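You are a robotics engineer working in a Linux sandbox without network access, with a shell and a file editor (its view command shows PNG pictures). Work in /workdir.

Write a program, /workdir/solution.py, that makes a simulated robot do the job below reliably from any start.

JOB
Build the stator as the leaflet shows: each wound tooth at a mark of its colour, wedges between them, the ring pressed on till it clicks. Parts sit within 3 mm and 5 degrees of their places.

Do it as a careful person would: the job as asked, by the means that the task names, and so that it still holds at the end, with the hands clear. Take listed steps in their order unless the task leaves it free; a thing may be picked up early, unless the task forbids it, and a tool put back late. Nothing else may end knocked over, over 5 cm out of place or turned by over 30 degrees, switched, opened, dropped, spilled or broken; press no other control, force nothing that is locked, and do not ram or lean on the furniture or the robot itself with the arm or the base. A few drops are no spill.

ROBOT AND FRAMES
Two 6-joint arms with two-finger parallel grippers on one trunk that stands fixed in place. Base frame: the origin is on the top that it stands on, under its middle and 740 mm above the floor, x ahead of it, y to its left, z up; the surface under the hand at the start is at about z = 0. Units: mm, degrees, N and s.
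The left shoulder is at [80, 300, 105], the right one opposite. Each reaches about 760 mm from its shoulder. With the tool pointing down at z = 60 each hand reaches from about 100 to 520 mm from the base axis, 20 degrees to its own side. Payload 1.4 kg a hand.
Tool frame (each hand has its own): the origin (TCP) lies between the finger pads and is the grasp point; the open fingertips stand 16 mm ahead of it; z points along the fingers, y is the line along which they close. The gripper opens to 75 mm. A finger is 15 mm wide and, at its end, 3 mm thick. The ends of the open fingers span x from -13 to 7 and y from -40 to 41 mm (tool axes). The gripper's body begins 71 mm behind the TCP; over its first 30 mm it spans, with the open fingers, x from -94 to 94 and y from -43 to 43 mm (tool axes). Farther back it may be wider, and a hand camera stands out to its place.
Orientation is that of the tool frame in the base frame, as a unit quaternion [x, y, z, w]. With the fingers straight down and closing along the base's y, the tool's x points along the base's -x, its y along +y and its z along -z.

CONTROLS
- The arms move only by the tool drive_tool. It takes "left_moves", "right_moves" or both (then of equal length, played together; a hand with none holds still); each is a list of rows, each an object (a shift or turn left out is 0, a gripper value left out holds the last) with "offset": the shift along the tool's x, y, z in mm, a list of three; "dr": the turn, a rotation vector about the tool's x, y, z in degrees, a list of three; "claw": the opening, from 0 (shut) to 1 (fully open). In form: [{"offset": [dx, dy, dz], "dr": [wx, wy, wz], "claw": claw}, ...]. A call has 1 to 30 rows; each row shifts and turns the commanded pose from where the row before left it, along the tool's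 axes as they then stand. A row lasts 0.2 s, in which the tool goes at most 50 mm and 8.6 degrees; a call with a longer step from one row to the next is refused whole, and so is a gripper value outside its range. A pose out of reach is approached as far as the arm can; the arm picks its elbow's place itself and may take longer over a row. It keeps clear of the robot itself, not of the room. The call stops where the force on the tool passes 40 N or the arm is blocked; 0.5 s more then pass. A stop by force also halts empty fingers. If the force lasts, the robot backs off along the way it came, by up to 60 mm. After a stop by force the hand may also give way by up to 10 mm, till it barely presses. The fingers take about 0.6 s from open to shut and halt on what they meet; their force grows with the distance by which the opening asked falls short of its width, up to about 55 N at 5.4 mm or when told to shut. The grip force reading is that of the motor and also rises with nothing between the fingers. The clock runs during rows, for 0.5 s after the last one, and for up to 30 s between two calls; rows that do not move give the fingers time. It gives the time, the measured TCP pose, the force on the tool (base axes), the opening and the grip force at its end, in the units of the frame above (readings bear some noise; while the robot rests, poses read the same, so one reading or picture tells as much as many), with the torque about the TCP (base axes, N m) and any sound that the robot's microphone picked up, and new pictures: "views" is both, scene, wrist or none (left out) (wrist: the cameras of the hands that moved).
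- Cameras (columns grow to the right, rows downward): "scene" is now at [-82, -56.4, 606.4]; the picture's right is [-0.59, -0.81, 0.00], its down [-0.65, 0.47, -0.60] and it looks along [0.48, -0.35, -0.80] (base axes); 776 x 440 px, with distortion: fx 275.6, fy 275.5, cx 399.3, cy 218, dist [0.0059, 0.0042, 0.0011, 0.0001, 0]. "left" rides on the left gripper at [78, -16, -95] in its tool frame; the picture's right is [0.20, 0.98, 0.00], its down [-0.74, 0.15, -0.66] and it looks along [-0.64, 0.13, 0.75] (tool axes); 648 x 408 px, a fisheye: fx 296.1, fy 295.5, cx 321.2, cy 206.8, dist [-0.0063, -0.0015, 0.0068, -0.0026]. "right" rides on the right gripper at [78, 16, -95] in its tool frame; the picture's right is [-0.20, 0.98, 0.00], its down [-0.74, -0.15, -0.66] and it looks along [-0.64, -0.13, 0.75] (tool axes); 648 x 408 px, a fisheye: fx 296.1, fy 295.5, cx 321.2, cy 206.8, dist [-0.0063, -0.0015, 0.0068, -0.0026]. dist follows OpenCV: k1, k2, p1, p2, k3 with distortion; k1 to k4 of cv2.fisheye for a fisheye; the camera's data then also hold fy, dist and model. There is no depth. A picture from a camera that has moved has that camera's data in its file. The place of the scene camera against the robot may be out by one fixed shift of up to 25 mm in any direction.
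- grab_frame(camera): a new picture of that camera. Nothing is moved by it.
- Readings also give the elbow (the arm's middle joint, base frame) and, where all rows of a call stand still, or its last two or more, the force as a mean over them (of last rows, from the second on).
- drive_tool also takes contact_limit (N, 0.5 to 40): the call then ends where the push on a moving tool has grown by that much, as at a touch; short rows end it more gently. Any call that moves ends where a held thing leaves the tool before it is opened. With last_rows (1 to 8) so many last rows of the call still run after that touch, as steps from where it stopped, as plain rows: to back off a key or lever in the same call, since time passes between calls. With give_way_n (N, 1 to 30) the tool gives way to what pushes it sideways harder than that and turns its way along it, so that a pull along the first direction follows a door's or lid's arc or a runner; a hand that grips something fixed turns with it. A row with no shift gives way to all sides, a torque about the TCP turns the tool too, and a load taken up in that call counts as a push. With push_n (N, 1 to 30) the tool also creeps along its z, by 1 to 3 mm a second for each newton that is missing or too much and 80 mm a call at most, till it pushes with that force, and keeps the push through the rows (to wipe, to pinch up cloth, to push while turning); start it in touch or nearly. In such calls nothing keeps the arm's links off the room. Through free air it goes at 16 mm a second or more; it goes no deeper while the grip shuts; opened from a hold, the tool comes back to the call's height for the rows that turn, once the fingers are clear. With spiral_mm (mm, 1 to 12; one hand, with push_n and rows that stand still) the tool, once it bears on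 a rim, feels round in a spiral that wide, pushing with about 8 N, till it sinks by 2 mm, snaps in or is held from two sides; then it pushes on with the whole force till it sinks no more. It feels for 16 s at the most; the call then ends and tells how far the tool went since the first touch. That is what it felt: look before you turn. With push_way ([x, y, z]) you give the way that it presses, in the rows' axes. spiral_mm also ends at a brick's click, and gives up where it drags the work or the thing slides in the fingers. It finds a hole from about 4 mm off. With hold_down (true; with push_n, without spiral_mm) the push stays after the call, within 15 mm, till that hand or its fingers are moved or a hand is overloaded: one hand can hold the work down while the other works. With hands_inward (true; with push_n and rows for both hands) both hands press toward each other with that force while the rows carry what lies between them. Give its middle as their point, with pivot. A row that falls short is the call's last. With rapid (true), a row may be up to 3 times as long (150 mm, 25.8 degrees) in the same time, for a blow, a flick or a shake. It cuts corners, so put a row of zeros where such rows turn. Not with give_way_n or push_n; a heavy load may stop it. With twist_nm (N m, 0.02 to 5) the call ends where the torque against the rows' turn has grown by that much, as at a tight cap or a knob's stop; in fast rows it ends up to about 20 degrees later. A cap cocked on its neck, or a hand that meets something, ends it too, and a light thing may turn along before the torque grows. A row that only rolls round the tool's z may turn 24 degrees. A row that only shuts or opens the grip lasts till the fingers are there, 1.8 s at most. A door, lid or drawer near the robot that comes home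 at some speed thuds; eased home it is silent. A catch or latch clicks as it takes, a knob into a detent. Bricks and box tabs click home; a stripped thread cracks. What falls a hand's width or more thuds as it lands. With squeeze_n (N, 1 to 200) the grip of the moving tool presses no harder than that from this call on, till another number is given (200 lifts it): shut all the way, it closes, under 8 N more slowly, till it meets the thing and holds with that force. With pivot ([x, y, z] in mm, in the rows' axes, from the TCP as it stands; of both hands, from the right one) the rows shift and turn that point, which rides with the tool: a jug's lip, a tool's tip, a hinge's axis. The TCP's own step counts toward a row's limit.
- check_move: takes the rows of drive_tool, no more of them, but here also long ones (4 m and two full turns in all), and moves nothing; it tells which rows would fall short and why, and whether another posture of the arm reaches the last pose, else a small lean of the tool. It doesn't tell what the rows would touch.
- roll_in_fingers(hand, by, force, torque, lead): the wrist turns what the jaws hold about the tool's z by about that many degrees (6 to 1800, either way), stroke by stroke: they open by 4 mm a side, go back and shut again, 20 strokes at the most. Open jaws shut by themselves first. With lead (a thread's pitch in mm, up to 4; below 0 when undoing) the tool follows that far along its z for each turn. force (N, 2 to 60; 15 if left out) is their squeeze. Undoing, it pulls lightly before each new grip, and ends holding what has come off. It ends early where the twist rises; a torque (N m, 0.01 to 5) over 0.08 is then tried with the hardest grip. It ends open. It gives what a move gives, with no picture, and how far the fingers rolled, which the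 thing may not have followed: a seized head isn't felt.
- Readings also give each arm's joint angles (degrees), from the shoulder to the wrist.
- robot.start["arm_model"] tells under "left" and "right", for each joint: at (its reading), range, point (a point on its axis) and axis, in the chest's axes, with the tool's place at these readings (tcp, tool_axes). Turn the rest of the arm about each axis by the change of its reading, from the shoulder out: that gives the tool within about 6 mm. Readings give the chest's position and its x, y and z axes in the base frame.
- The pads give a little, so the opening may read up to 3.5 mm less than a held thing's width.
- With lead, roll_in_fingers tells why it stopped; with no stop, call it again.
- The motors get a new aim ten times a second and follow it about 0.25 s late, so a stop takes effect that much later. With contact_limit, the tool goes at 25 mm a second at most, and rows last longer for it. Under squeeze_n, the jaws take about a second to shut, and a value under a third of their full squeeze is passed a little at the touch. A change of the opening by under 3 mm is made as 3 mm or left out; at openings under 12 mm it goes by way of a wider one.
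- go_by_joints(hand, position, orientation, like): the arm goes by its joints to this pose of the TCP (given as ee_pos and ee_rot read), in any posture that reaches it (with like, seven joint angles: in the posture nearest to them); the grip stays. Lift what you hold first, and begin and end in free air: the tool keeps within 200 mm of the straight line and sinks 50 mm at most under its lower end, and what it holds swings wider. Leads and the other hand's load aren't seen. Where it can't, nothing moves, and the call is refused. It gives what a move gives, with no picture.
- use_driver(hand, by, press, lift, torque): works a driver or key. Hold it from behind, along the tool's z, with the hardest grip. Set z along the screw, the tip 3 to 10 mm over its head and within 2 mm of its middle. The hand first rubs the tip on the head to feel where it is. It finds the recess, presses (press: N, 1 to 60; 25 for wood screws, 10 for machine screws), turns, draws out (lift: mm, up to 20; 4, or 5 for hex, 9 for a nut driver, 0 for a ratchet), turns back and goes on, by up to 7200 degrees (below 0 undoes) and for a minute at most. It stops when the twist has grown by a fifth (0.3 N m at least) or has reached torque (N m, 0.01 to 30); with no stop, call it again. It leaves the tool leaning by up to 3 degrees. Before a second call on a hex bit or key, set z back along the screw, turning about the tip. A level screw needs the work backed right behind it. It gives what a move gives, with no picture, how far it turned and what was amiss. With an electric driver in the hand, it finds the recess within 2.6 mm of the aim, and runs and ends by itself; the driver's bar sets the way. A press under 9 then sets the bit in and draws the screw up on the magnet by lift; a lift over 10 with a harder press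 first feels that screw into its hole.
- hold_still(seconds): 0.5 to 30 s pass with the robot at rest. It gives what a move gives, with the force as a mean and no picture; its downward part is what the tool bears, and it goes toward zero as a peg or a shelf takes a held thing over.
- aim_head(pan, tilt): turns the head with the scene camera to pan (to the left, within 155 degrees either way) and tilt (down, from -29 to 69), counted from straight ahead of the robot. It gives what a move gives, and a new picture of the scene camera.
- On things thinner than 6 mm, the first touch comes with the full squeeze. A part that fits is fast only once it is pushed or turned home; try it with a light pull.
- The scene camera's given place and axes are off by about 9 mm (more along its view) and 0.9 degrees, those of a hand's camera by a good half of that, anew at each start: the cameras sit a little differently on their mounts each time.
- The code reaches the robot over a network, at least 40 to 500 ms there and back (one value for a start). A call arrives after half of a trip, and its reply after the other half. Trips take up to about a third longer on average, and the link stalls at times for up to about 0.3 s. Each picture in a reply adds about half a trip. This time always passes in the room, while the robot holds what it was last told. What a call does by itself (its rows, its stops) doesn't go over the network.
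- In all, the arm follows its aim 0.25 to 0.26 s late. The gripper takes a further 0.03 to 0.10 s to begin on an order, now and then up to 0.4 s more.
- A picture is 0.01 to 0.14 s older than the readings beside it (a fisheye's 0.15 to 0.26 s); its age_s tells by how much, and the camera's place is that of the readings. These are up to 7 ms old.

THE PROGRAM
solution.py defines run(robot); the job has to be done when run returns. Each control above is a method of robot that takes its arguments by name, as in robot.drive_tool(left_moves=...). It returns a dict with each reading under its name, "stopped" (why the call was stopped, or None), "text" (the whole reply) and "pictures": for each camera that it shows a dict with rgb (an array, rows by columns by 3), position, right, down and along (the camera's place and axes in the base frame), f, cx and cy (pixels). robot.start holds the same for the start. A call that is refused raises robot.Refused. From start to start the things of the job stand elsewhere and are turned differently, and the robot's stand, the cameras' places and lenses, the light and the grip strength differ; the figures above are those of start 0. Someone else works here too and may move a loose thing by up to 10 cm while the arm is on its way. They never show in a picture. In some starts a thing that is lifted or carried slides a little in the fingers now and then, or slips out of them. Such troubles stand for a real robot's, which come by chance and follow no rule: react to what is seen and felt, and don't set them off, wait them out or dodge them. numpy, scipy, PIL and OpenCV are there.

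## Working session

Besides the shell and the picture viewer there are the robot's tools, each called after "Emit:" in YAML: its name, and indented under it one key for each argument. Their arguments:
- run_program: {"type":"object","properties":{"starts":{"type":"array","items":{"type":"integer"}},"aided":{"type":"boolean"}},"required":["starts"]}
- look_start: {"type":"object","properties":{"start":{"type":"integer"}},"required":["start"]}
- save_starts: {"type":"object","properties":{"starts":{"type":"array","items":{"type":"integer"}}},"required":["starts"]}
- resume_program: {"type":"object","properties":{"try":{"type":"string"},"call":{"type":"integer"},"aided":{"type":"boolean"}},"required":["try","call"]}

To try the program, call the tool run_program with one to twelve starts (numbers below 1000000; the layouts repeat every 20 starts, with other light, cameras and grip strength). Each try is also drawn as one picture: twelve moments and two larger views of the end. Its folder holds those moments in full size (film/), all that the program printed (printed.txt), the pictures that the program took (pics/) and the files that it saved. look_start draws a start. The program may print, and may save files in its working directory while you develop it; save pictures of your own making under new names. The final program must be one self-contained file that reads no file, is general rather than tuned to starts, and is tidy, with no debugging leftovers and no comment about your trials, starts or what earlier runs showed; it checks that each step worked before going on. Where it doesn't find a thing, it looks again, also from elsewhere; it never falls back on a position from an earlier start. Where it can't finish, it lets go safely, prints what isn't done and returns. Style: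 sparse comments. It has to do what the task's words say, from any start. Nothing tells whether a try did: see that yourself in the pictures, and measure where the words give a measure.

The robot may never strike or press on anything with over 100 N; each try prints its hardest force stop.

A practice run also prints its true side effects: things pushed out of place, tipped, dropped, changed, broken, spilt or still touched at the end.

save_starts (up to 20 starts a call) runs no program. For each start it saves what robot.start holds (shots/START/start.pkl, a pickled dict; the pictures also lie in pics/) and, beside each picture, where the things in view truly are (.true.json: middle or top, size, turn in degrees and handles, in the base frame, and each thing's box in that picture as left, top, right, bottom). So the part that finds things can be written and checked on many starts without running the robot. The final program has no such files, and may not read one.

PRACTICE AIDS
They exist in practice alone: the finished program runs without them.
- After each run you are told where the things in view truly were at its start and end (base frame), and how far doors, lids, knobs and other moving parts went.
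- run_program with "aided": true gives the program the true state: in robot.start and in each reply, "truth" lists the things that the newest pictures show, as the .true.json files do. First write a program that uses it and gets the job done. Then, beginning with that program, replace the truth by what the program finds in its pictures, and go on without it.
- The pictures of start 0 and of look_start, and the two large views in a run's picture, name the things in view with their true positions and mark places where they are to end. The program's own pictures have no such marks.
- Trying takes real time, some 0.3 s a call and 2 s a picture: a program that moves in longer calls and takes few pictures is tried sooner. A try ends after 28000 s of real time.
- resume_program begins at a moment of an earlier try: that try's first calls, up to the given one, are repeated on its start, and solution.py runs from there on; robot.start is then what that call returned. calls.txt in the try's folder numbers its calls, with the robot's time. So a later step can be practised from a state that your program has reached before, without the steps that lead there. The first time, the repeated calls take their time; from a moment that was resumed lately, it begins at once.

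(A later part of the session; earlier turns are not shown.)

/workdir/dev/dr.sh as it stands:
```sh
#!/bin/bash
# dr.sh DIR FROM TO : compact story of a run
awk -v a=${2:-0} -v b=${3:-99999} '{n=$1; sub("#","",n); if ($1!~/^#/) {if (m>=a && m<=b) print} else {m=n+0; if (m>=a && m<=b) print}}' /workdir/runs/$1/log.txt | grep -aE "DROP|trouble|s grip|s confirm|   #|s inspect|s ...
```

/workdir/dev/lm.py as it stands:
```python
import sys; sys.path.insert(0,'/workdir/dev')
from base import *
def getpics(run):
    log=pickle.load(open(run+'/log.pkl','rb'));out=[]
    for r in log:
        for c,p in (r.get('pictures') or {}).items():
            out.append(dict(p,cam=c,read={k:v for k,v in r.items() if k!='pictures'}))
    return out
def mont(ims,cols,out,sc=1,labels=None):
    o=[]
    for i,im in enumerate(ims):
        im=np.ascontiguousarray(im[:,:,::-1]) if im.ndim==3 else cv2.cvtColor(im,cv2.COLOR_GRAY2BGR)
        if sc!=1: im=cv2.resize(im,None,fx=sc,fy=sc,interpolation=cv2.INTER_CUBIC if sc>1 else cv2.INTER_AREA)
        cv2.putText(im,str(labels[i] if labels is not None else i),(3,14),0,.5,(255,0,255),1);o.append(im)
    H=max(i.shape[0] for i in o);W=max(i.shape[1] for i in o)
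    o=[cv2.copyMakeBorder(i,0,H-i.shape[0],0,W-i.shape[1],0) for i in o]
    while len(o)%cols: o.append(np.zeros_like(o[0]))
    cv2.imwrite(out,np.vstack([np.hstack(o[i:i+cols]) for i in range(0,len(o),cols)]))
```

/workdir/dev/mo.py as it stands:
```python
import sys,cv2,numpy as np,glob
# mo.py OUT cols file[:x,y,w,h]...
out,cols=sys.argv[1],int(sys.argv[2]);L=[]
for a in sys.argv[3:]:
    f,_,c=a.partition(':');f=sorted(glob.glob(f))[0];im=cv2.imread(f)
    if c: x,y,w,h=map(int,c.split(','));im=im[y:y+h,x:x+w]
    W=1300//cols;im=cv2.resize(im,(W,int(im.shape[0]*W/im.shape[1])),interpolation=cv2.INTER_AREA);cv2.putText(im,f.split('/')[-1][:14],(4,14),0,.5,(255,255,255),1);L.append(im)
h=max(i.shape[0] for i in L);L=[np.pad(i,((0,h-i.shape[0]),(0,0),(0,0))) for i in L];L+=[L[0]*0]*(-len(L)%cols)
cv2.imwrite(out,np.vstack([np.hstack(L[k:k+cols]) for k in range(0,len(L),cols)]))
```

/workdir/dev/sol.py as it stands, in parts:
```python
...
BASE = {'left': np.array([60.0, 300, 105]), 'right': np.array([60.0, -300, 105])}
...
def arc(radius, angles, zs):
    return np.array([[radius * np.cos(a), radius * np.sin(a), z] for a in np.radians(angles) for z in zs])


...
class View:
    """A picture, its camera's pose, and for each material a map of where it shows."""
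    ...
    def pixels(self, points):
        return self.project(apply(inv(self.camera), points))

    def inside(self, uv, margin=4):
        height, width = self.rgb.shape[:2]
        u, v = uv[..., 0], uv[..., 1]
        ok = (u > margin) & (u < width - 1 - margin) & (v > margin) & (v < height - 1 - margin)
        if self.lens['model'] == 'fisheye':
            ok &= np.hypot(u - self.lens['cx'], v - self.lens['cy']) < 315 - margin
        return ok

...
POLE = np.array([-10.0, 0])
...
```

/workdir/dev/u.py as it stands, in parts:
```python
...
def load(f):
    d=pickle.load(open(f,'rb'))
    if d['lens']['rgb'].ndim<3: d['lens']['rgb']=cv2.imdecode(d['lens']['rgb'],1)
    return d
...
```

```bash
cd /workdir; cat runs/045_start125/log.txt | cut -c1-400; python - <<'EOF'
from PIL import Image
im=Image.open('/workdir/runs/045_start125/film.png');print(im.size)
import glob
f=sorted(glob.glob('/workdir/runs/045_start125/film/*'));print(f)
EOF
python dev/mo.py dev/a.png 2 runs/045_start125/film/00* runs/045_start125/film/11* runs/044_start125/s027_trouble.jpg runs/044_start125/s001_survey.jpg
```

```text
q [ 54.   15.2  99.4  89.9 -22.   24.5] joints [-54.0, 15.2, 0.0, 99.5, 89.9, 68.0, 24.4]
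time_s: 337.8
left_ee_pos: [253.4, 432.8, 128.5]
left_ee_rot: [-0.636, 0.734, -0.218, -0.096]
left_ft_force: [0.6, 1.5, -1.1]
left_ft_torque: [-0.02, 0.03, 0.02]
left_width: 55.4
left_grip_force: 0.1
left_joint angles: [-54.0, 12.1, 0.0, 99.6, 85.5, 68.3, 24.5]
left_elbow: [104.2, 361.1, 363.1]
right_ee_pos: [246.1, -305.4, 428.3]
right_ee_rot: [0.006, 0.858, -0.003, 0.514]
right_ft_force: [0.7, -0.4, -0.1]
right_ft_torque: [0.01, 0.02, -0.03]
right_width: 47.3
right_grip_force: 0.0
right_joint angles: [-3.4, -25.2, 0.0, 59.3, 84.1, 87.7, -1.2]
right_elbow: [-32.0, -294.0, 344.0]
chest position: [0.0, -0.1, 105.0]
chest axes: [[1.0, 0.0, 0.0], [0.0, 1.0, 0.0], [0.0, 0.0, 1.0]]
head pan, tilt: [-25.8, 55.9]
stops so far: 2
want [ 54.   11.2  99.4  85.  -22.   24.5] got [ 54.   12.2  99.5  85.7 -21.7  24.4]
still [ 54.   12.   99.6  85.5 -21.7  24.5] 339.1
time_s: 340.0
left_ee_pos: [253.1, 432.4, 138.9]
left_ee_rot: [-0.635, 0.741, -0.209, -0.065]
left_ft_force: [1.8, 1.9, 0.7]
left_ft_torque: [-0.01, 0.03, -0.01]
left_width: 55.4
left_grip_force: 0.0
left_joint angles: [-54.0, 8.7, 0.0, 99.7, 85.1, 68.4, 24.6]
left_elbow: [95.0, 348.8, 365.8]
right_ee_pos: [246.1, -305.5, 428.3]
right_ee_rot: [0.006, 0.858, -0.003, 0.514]
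right_ft_force: [-0.2, -0.1, -0.1]
right_ft_torque: [-0.01, 0.02, 0.01]
right_width: 47.3
right_grip_force: 0.1
right_joint angles: [-3.5, -25.2, 0.0, 59.3, 84.1, 87.7, -1.2]
right_elbow: [-32.0, -294.0, 344.0]
chest position: [0.0, -0.1, 105.0]
chest axes: [[1.0, 0.0, 0.0], [0.0, 1.0, 0.0], [0.0, 0.0, 1.0]]
head pan, tilt: [-25.8, 55.9]
stops so far: 2
want [ 54.    8.   99.6  85.  -21.7  24.5] got [ 53.9   8.7  99.7  85.1 -21.6  24.7]
still [ 54.    8.7  99.7  85.1 -21.6  24.6] 341.3
time_s: 342.2
left_ee_pos: [246.6, 457.6, 156.0]
left_ee_rot: [0.72, -0.671, 0.176, 0.029]
left_ft_force: [0.5, -2.0, -1.2]
left_ft_torque: [-0.02, -0.11, -0.02]
left_width: 55.4
left_grip_force: 0.1
left_joint angles: [-58.7, 5.5, 0.0, 97.2, 85.0, 71.0, 34.0]
left_elbow: [84.1, 339.0, 368.0]
right_ee_pos: [246.1, -305.4, 428.2]
right_ee_rot: [0.006, 0.858, -0.003, 0.514]
right_ft_force: [-0.8, 0.7, 0.0]
right_ft_torque: [-0.01, -0.01, -0.01]
right_width: 47.3
right_grip_force: 0.0
right_joint angles: [-3.4, -25.2, 0.0, 59.4, 84.1, 87.7, -1.2]
right_elbow: [-32.0, -294.0, 344.0]
chest position: [0.0, -0.1, 105.0]
chest axes: [[1.0, 0.0, 0.0], [0.0, 1.0, 0.0], [0.0, 0.0, 1.0]]
head pan, tilt: [-25.8, 55.9]
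stops so far: 2
want [ 59.    4.7  96.7  85.  -18.6  34.6] got [ 58.7   5.5  97.3  84.9 -19.1  34. ]
still [ 58.7   5.4  97.3  84.8 -19.   34.1] 343.6
(1280, 1000)
['/workdir/runs/045_start125/film/00_0s.png', '/workdir/runs/045_start125/film/01_23s.png', '/workdir/runs/045_start125/film/02_42s.png', '/workdir/runs/045_start125/film/03_75s.png', '/workdir/runs/045_start125/film/04_94s.png', '/workdir/runs/045_start125/film/05_119s.png', '/workdir/runs/045_start125/film/06_138s.png', '/workdir/runs/045_start125/film/07_172s.png', '/workdir/runs/045_start125/film/08_212s.png', '/workdir/runs/045_start125/film/09_253s.png', '/workdir/runs/045_start125/film/10_306s.png', '/workdir/runs/045_start125/film/11_344s.png']
```

View /workdir/dev/a.png

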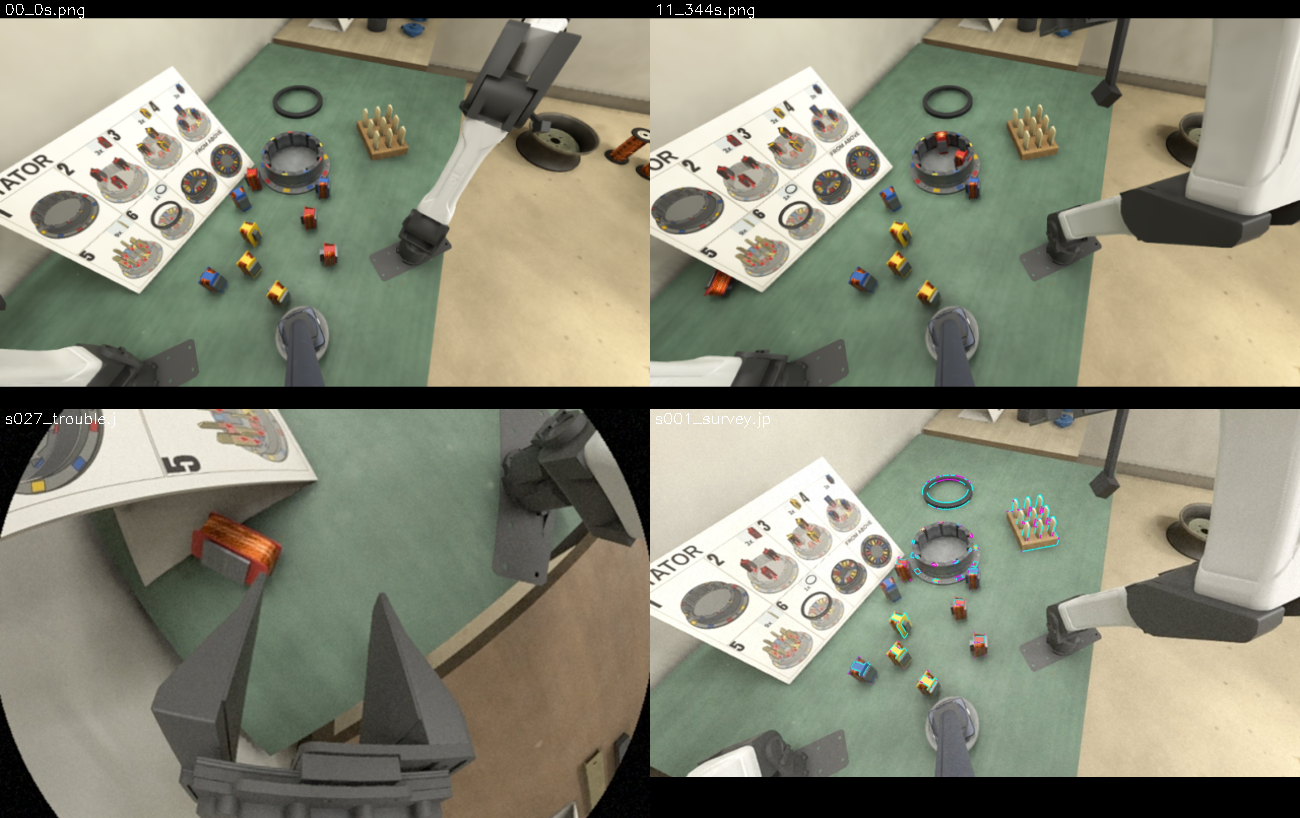

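```bash
cd /workdir; for f in runs/03[2-9]_*/log.txt runs/04[0-4]_*/log.txt; do awk -v f=$(basename $(dirname $f)) '/s grip /{g=$1; sub("#","",g)} /s plan /{p=$5" "$6" "$7" "$8} /slipped out/{n=$1; sub("#","",n); s=$0; sub(/.*trouble the /,"",s); print f, "call +" n-g, s, "from", p}' $f; done | cut -c1-130; grep -aE "row [0-9]+.*(left|no longer|slip)" runs/04[1-4]*/log.txt | grep -av "out of reach" | grep -av blocked | cut -c1-220 | head -20
```

```text
032_start54 call +3 ring has slipped out @[395.8 -152.7 96.5] from ring [728.2 -257.2] right
037_start64 call +3 yellow tooth has slipped out @[260.6 55.8 164.1] from yellow tooth [148.9 105.8]
037_start64 call +2 blue tooth has slipped out @[306.0 195.3 145.6] from blue tooth [309.4 196.9]
041_start82 call +2 blue tooth has slipped out @[453.5 464.7 135.0] from blue tooth [457.7 462.3]
041_start93 call +2 red tooth has slipped out @[269.3 244.8 139.0] from red tooth [271.4 245.8]
041_start93 call +5 red tooth has slipped out @[155.4 114.8 66.5] from red tooth [298.1 310.8]
041_start93 call +2 ring has slipped out @[520.9 -208.7 121.8] from ring [439.6 -208.2] right
043_start104 call +2 yellow tooth has slipped out @[219.5 341.8 149.0] from yellow tooth [157.8 321.9]
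043_start105 call +4 blue tooth has slipped out @[266.2 53.9 160.0] from blue tooth [184.4 137.4]
043_start118 call +3 blue tooth has slipped out @[334.1 15.9 156.4] from blue tooth [335.5 20.9]
044_start124 call +5 yellow tooth has slipped out @[171.6 126.8 146.9] from yellow tooth [233.3 406.7]
044_start129 call +2 red tooth has slipped out @[272.0 332.2 146.5] from red tooth [275.9 335.1]
044_start129 call +2 red tooth has slipped out @[248.2 389.1 150.6] from red tooth [137.2 334.9]
044_start129 call +2 red tooth has slipped out @[249.2 299.1 103.1] from red tooth [174.3 296.9]
044_start129 call +4 red tooth has slipped out @[219.8 238.4 149.1] from red tooth [216.7 295.6]
044_start129 call +2 red tooth has slipped out @[266.5 369.4 122.5] from red tooth [274.9 379.7]
runs/041_start82/log.txt:   #94 the left tool went since the first touch: [1.6, -1.8, -15.6] | stopped in row 3 (left hand): it sank and bears again, or is held from two sides; the commanded pose is now the measured one
runs/041_start82/log.txt:   #193 stopped in row 5 (left hand): the held thing left the tool; the commanded pose is now the measured one
runs/041_start93/log.txt:   #31 stopped in row 5 (left hand): the held thing left the tool; the commanded pose is now the measured one
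runs/041_start93/log.txt:   #110 stopped in row 1 (left hand): the held thing left the tool; the commanded pose is now the measured one
runs/041_start93/log.txt:   #634 stopped in row 6 (right hand): the held thing left the tool; the commanded pose is now the measured one
runs/042_start88/log.txt:   #232 the left tool went since the first touch: [-18.8, -9.1, -39.3] | stopped in row 3 (left hand): it sank and bears again, or is held from two sides; the commanded pose is now the measured o
runs/043_start104/log.txt:   #241 stopped in row 9 (left hand): the held thing left the tool; the commanded pose is now the measured one
runs/043_start105/log.txt:   #204 heard: thud | stopped in row 4 (right hand): the held thing left the tool; the commanded pose is now the measured one
runs/043_start118/log.txt:   #203 heard: thud | stopped in row 1 (right hand): the held thing left the tool; the commanded pose is now the measured one
runs/044_start124/log.txt:   #397 stopped in row 18 (left hand): the held thing left the tool; the commanded pose is now the measured one
runs/044_start129/log.txt:   #74 stopped in row 5 (left hand): the held thing left the tool; the commanded pose is now the measured one
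runs/044_start129/log.txt:   #264 heard: thud | stopped in row 11 (left hand): the held thing left the tool; the commanded pose is now the measured one
runs/044_start129/log.txt:   #385 stopped in row 7 (left hand): the held thing left the tool; the commanded pose is now the measured one
runs/044_start129/log.txt:   #411 heard: thud | stopped in row 6 (left hand): the held thing left the tool; the commanded pose is now the measured one
runs/044_start129/log.txt:   #505 stopped in row 5 (left hand): the held thing left the tool; the commanded pose is now the measured one
```

```bash
cd /workdir; dev/dr.sh 044_start129 0 520 140 | grep -avE "closer" | awk '/ plan /{p=$0; next} / inspect /{i=$0; next} / grip /{print i; print p} {print}' | head -90
```

```text
#33 s2 inspect 0.52 [243 321 30] yaw -21 tilt 1 up [-0 0] moved 11
#34 s2 plan red [243 321] left w38 cost 0 roll 54 tilt 1 -> seat -120
#38 s2 grip w 38 off [0 -0 0]
   #40 heard: thud
DROP 0 at [273 322 143]
#47 s6 inspect 0.51 [451 263 32] yaw -17 tilt 1 up [-0 0] moved 3
#47 s6 plan red [451 263] left w38 cost 0 roll 74 tilt 1 -> seat -120
#52 s6 grip w 38 off [-0 -0 0]
#65 s9 confirm [-0 1 -2 -0 -0 -4] TRUE r nan z 42 dyaw -4 tilt 0
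#68 s10 inspect 0.55 [275 335 32] yaw -20 tilt 1 up [-0 0] moved 4
#69 s10 plan red [275 335] left w38 cost 0 roll 54 tilt 1 -> seat 120
#73 s10 grip w 38 off [-0 0 -0]
   #74 stopped in row 5 (left hand): the held thing left the tool; the commanded pose is now the measured one
#75 s11 trouble the red has slipped out @[272 332 146]
#220 s14 inspect 0.44 [137 334 32] yaw 16 tilt 1 up [-0 -0] moved 6
#259 s14 plan red [137 334] left w35 cost 37 roll 6 tilt 45 -> table [144 110] tilt 0
#263 s14 grip w 36 off [2 0 0]
   #264 heard: thud | stopped in row 11 (left hand): the held thing left the tool; the commanded pose is now the measured one
#265 s15 trouble the red has slipped out @[248 389 150]
#360 s19 inspect 0.57 [174 296 17] yaw -39 tilt 91 up [0 -1] moved 7 TRUE [189 288 17] 90
#379 s19 plan red [174 296] left w38 cost 22 roll 42 tilt 5 -> table [110 110] tilt 90
#384 s20 grip w 41 off [-1 -3 -1]
   #385 stopped in row 7 (left hand): the held thing left the tool; the commanded pose is now the measured one
#386 s21 trouble the red has slipped out @[249 299 103]
#397 s23 inspect 0.60 [216 295 15] yaw -33 tilt 91 up [0 -1] moved 9 TRUE [228 299 17] 90
#403 s23 plan red [216 295] left w38 cost 7 roll -52 tilt 38 -> table [144 110] tilt 0
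#408 s24 grip w 38 off [4 -0 -0]
   #411 heard: thud | stopped in row 6 (left hand): the held thing left the tool; the commanded pose is now the measured one
#412 s25 trouble the red has slipped out @[219 238 149]
#422 s28 inspect 0.59 [190 245 18] yaw 78 tilt 92 up [1 0] moved 1 TRUE [202 250 19] 90
#423 s28 plan red [190 245] left w35 cost 6 roll -36 tilt 38 -> table [144 110] tilt 0
#428 s29 grip w 36 off [3 -1 3]
   #430 left (row 6: joint 4 at its end (1 is at the shoulder); short by 12 mm and 6 degrees)
#440 s30 inspect 0.60 [146 106 35] yaw 59 tilt 1 up [-0 -0] moved 5
#441 s30 plan red [146 106] left w38 cost 0 roll 31 tilt 1 -> seat 0
#444 s30 grip w 38 off [0 0 1]
   #446 heard: thud
DROP 1 at [144 107 148]
#457 s34 inspect 0.61 [148 105 36] yaw 60 tilt 2 up [-0 -0] moved 6
#458 s34 plan red [148 105] left w38 cost 0 roll 32 tilt 2 -> seat 0
#462 s34 grip w 38 off [0 -0 2]
#490 s38 confirm [-0 -0 0 -0 0 1] TRUE r nan z 42 dyaw 1 tilt 0
#498 s41 inspect 0.53 [274 379 17] yaw -23 tilt 92 up [0 -1] moved 3 TRUE [288 381 17] 90
#499 s41 plan red [274 379] left w38 cost 0 roll -94 tilt 39 -> table [192 74] tilt 0
#504 s42 grip w 38 off [3 -0 4]
   #505 stopped in row 5 (left hand): the held thing left the tool; the commanded pose is now the measured one
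#506 s43 trouble the red has slipped out @[266 369 122]
```

```bash
cd /workdir; dev/dr.sh 044_start138 0 5000 170 | grep -avE "closer" | awk '/ plan /{p=$0; next} / inspect /{i=$0; next} / grip |trouble/{if(i)print i; if(p)print p; i="";p=""} {print}' | grep -av "TRUE r nan" | tail -62 | cut -c1-160
```

```text
#196 s35 grip w 41 off [-0 -1 2]
#209 s37 inspect 0.42 [254 84 37] yaw -65 tilt 2 up [-0 0] moved 3
#209 s37 plan red [254 84] right w38 cost 0 roll -32 tilt 2 -> seat 120
#212 s37 grip w 38 off [0 2 2]
   #226 the right tool went since the first touch: [-1.1, -0.6, -7] | stopped in row 3 (right hand): it sank and bears again, or is held from two sides; the com
#233 s42 inspect 0.59 [388 101 37] yaw 72 tilt 1 up [0 0] moved 1
#233 s42 plan red [388 101] right w38 cost 6 roll 110 tilt 6 -> seat -120
#240 s42 grip w 38 off [-0 1 -1]
   #243 heard: thud
DROP 2 at [385 92 165]
#250 s46 inspect 0.50 [453 90 25] yaw 55 tilt 88 up [0 -1] moved 1 TRUE [451 81 17] 90
#250 s46 plan red [453 90] right w38 cost 2 roll 90 tilt 41 -> table [243 -115] tilt 0
#257 s48 trouble a finger has landed on the red @[441 96 39]
#265 s51 inspect 0.53 [454 91 25] yaw 55 tilt 89 up [0 -1] moved 2 TRUE [452 82 17] 90
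#265 s51 plan red [454 91] right w38 cost 2 roll 90 tilt 41 -> table [243 -115] tilt 0
#272 s53 trouble a finger has landed on the red @[441 98 41]
#318 s72 inspect 0.51 [454 94 25] yaw 57 tilt 89 up [0 -1] moved 1 TRUE [453 83 17] 90
#318 s72 plan red [454 94] right w38 cost 2 roll 92 tilt 41 -> table [243 -115] tilt 0
#325 s74 trouble a finger has landed on the red @[442 98 40]
#369 s92 inspect 0.54 [455 93 24] yaw 57 tilt 89 up [0 -1] moved 1 TRUE [454 84 17] 90
#369 s92 plan red [455 93] right w38 cost 2 roll 91 tilt 34 -> table [243 -115] tilt 0
#374 s93 grip w 38 off [-0 -1 -0]
#378 s94 held 0.12 dhold [2 -11 -1 -14 -3 4]
#385 s95 inspect 0.44 [251 -115 32] yaw -2 tilt 0 up [-0 0] moved 8
#385 s95 plan red [251 -115] right w38 cost 2 roll 46 tilt 10 -> seat -120
#389 s95 grip w 38 off [1 1 -0]
#408 s99 inspect 0.57 [126 -90 37] yaw 71 tilt 1 up [0 0] moved 5
#409 s99 plan yellow [126 -90] right w38 cost 0 roll 82 tilt 1 -> seat 160
#412 s99 grip w 38 off [0 2 3]
   #414 heard: thud
DROP 3 at [128 -93 144]
#425 s103 inspect 0.60 [203 16 36] yaw 64 tilt 1 up [0 0] moved 2
#426 s103 plan yellow [203 16] right w38 cost 0 roll -82 tilt 1 -> seat 40
#432 s103 grip w 38 off [0 -4 -2]
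#446 s107 inspect 0.58 [127 47 38] yaw 41 tilt 1 up [0 0] moved 5
#447 s107 plan yellow [127 47] right w38 cost 0 roll 50 tilt 1 -> seat 160
#451 s107 grip w 38 off [0 0 -1]
DROP 4 at [198 23 151]
#781 s109 trouble no way to bring a yellow to its place @
#785 s111 inspect 0.54 [108 85 6] yaw 35 tilt 92 up [0 -1] moved 17 TRUE [120 81 19] 90
#786 s111 plan yellow [108 85] left w38 cost 10 roll 23 tilt 41 -> table [174 -43] tilt 0
#796 s112 grip w 42 off [3 0 0]
   #798 left (row 1: joint 4 at its end (1 is at the shoulder); short by 13 mm and 2 degrees)
#813 s114 inspect 0.38 [190 -39 36] yaw -176 tilt 0 up [-0 -0] moved 4
#814 s114 plan yellow [190 -39] right w38 cost 0 roll 30 tilt 0 -> seat -80
#819 s114 grip w 38 off [-0 0 -1]
   #991 stopped in row 4 (right hand): the force on the tool passed its limit at 52 N (the readings are from after the stop); the commanded pose is now the meas
#986 s119 inspect 0.37 [46 -57 32] yaw 93 tilt 89 up [-0 -0] moved 11 TRUE [50 -71 19] 90
#988 s119 plan yellow [46 -57] right w35 cost 6 roll 80 tilt 42 -> table [134 -103] tilt 90
#994 s120 trouble a finger has landed on the yellow @[59 -58 44]
   #1289 stopped in row 4 (right hand): the force on the tool passed its limit at 57 N (the readings are from after the stop); the commanded pose is now the mea
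#1284 s138 inspect 0.39 [46 -54 32] yaw 97 tilt 89 up [-0 -0] moved 15 TRUE [50 -67 19] 90
#1286 s138 plan yellow [46 -54] right w35 cost 6 roll 86 tilt 42 -> table [131 -106] tilt 90
#1291 s139 trouble a finger has landed on the yellow @[59 -57 43]
#1435 s156 inspect 0.33 [43 -51 24] yaw 170 tilt 92 up [-1 0] moved 13 TRUE [48 -55 19] 90
#1433 s155 plan yellow [50 -60] right w35 cost 6 roll -67 tilt 1 -> table [125 -106] tilt 90
#1695 s156 trouble no way to bring a yellow to its place @
#1867 s172 trouble no way to bring a yellow to its place @
#2039 s188 trouble no way to bring a yellow to its place @
#2211 s204 trouble no way to bring a yellow to its place @
#2383 s220 trouble no way to bring a yellow to its place @
#2555 s236 trouble no way to bring a yellow to its place @
```

```bash
cd /workdir/runs/044_start138; python ../../dev/mo.py /workdir/dev/a.png 2 s045_*.jpg s048_*.jpg s119_*.jpg s120_*.jpg s094_*.jpg s140_*.jpg; ls s04[3-8]* s1[12][0-9]* | tr '\n' ' '
```

```text
s043_trouble.jpg s044_survey.jpg s045_inspect.jpg s046_inspect.jpg s047_closer.jpg s048_trouble.jpg s110_survey.jpg s111_inspect.jpg s112_closer.jpg s113_inspect.jpg s114_inspect.jpg s115_sight.jpg s116_sight.jpg s117_sight.jpg s118_confirm.jpg s119_inspect.jpg s120_trouble.jpg s121_survey.jpg s122_search.jpg s123_search.jpg s124_search.jpg s125_search.jpg s126_search.jpg s127_search.jpg s128_search.jpg s129_search.jpg 
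```

View /workdir/dev/a.png

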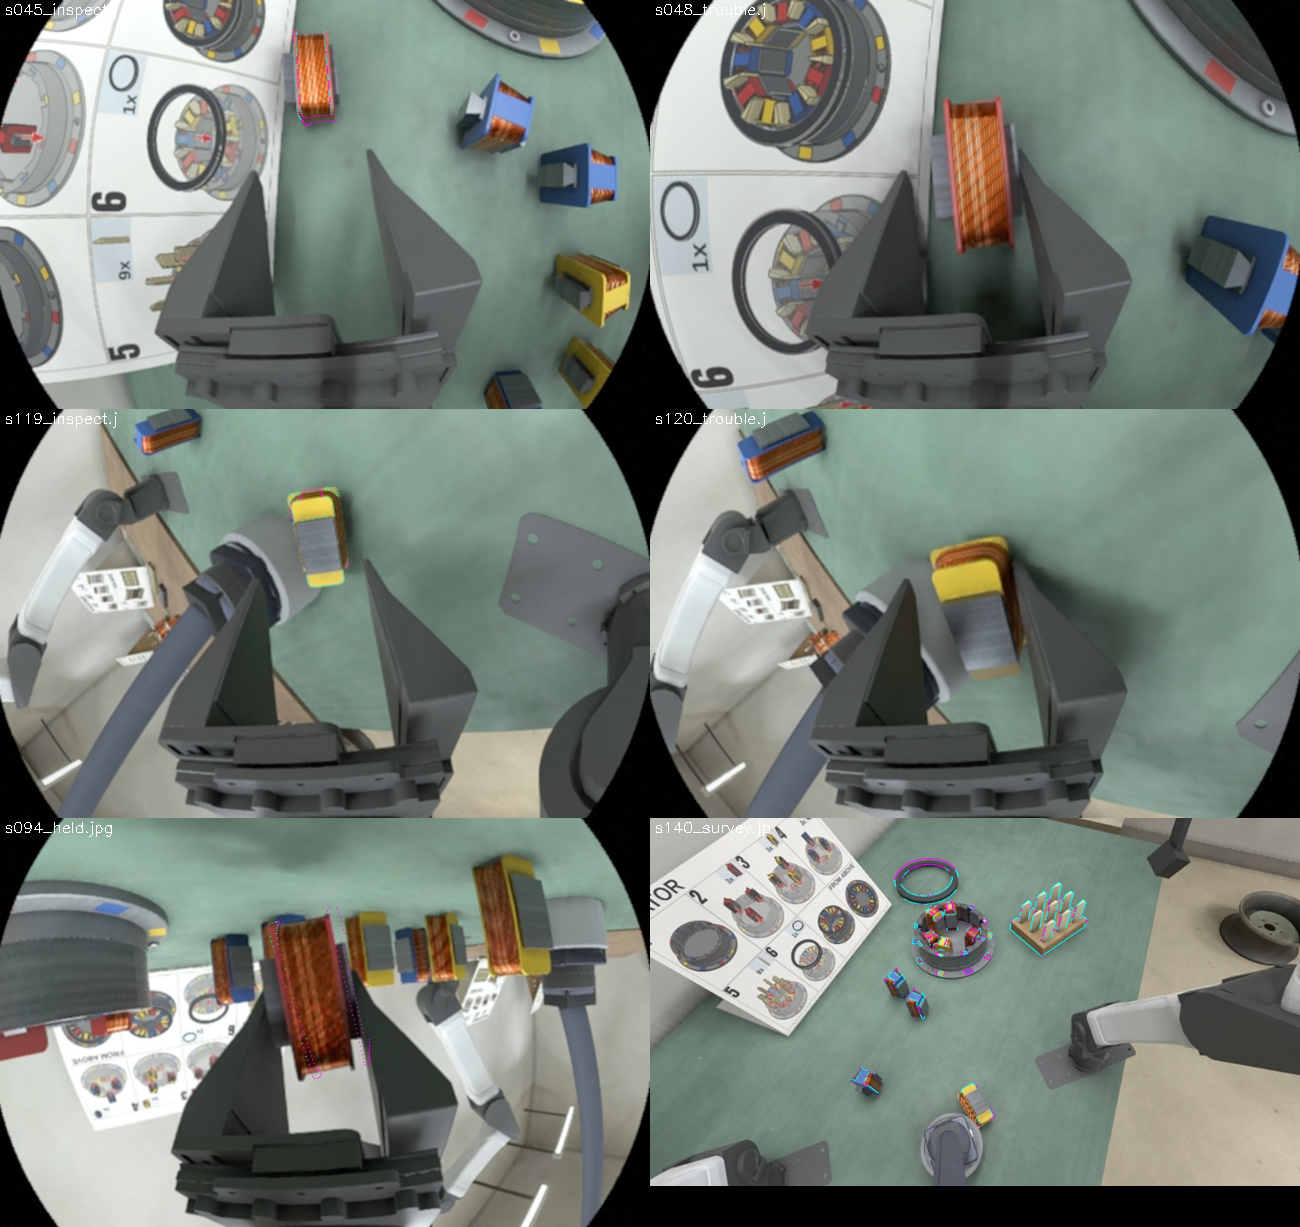

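```bash
cd /workdir/dev; cat u.py; cat > t.py <<'EOF'
from u import *
ims=[]
for run,f in (('044_start138','v119_inspect'),('044_start138','v140_survey'),('044_start122','v049_trouble'),('044_start138','v094_held')):
    e=load(f'../runs/{run}/{f}.pkl');v=View(e['lens'],e['camera'])
    im=cv2.resize(np.uint8(v.rgb),None,fx=1,fy=1).copy()
    def ring(c,r,z,col):
        P=arc(r,range(0,360,6),[z])+[*c,0];uv=v.pixels(P)
        for a in uv[v.inside(uv,0)]: cv2.circle(im,tuple(np.round(a).astype(int)),1,col,-1)
    for z,r,col in((0,60,(255,0,0)),(40,60,(0,255,255)),(75,35,(255,255,0))): ring(POLE,r,z,col)
    for h in BASE:
        for z,r,col in((0,45,(255,0,0)),(60,45,(0,255,255))): ring(BASE[h][:2],r,z,col)
        P=np.array([[x,y,0] for x in np.linspace(-36,36,8) for y in (-100,100)])+[*BASE[h][:2],0];uv=v.pixels(P)
        for a in uv[v.inside(uv,0)]: cv2.circle(im,tuple(np.round(a).astype(int)),1,(255,0,255),-1)
    ims.append(cv2.resize(im,(648,408)))
cv2.imwrite('a.png',np.vstack([np.hstack(ims[:2]),np.hstack(ims[2:])])[:,:,::-1])
EOF
python t.py
```

```text
import sys,glob,pickle,json,time,os
sys.path.insert(0,'/workdir/dev')
import sol
sol.note=lambda *a:None
from sol import *
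from lm import mont
np.set_printoptions(precision=2,suppress=True,linewidth=200)
def shot(s): return pickle.load(open(f'/workdir/shots/{s}/start.pkl','rb'))
def last(k=1): return sorted(glob.glob('/workdir/runs/*'))[-k]
def load(f):
    d=pickle.load(open(f,'rb'))
    if d['lens']['rgb'].ndim<3: d['lens']['rgb']=cv2.imdecode(d['lens']['rgb'],1)
    return d
def crop(v,P,r=60,out=600,g=.7):
    u=v.pixels(P);A=np.float32([[2*r/out,0,u[0]-r],[0,2*r/out,u[1]-r]])
    im=cv2.warpAffine(v.rgb,A,(out,out),flags=cv2.INTER_CUBIC+cv2.WARP_INVERSE_MAP)
    return (255*np.clip(im/255,0,1)**g).astype(np.uint8),lambda Q:(v.pixels(Q)-u+r)*out/2/r
```

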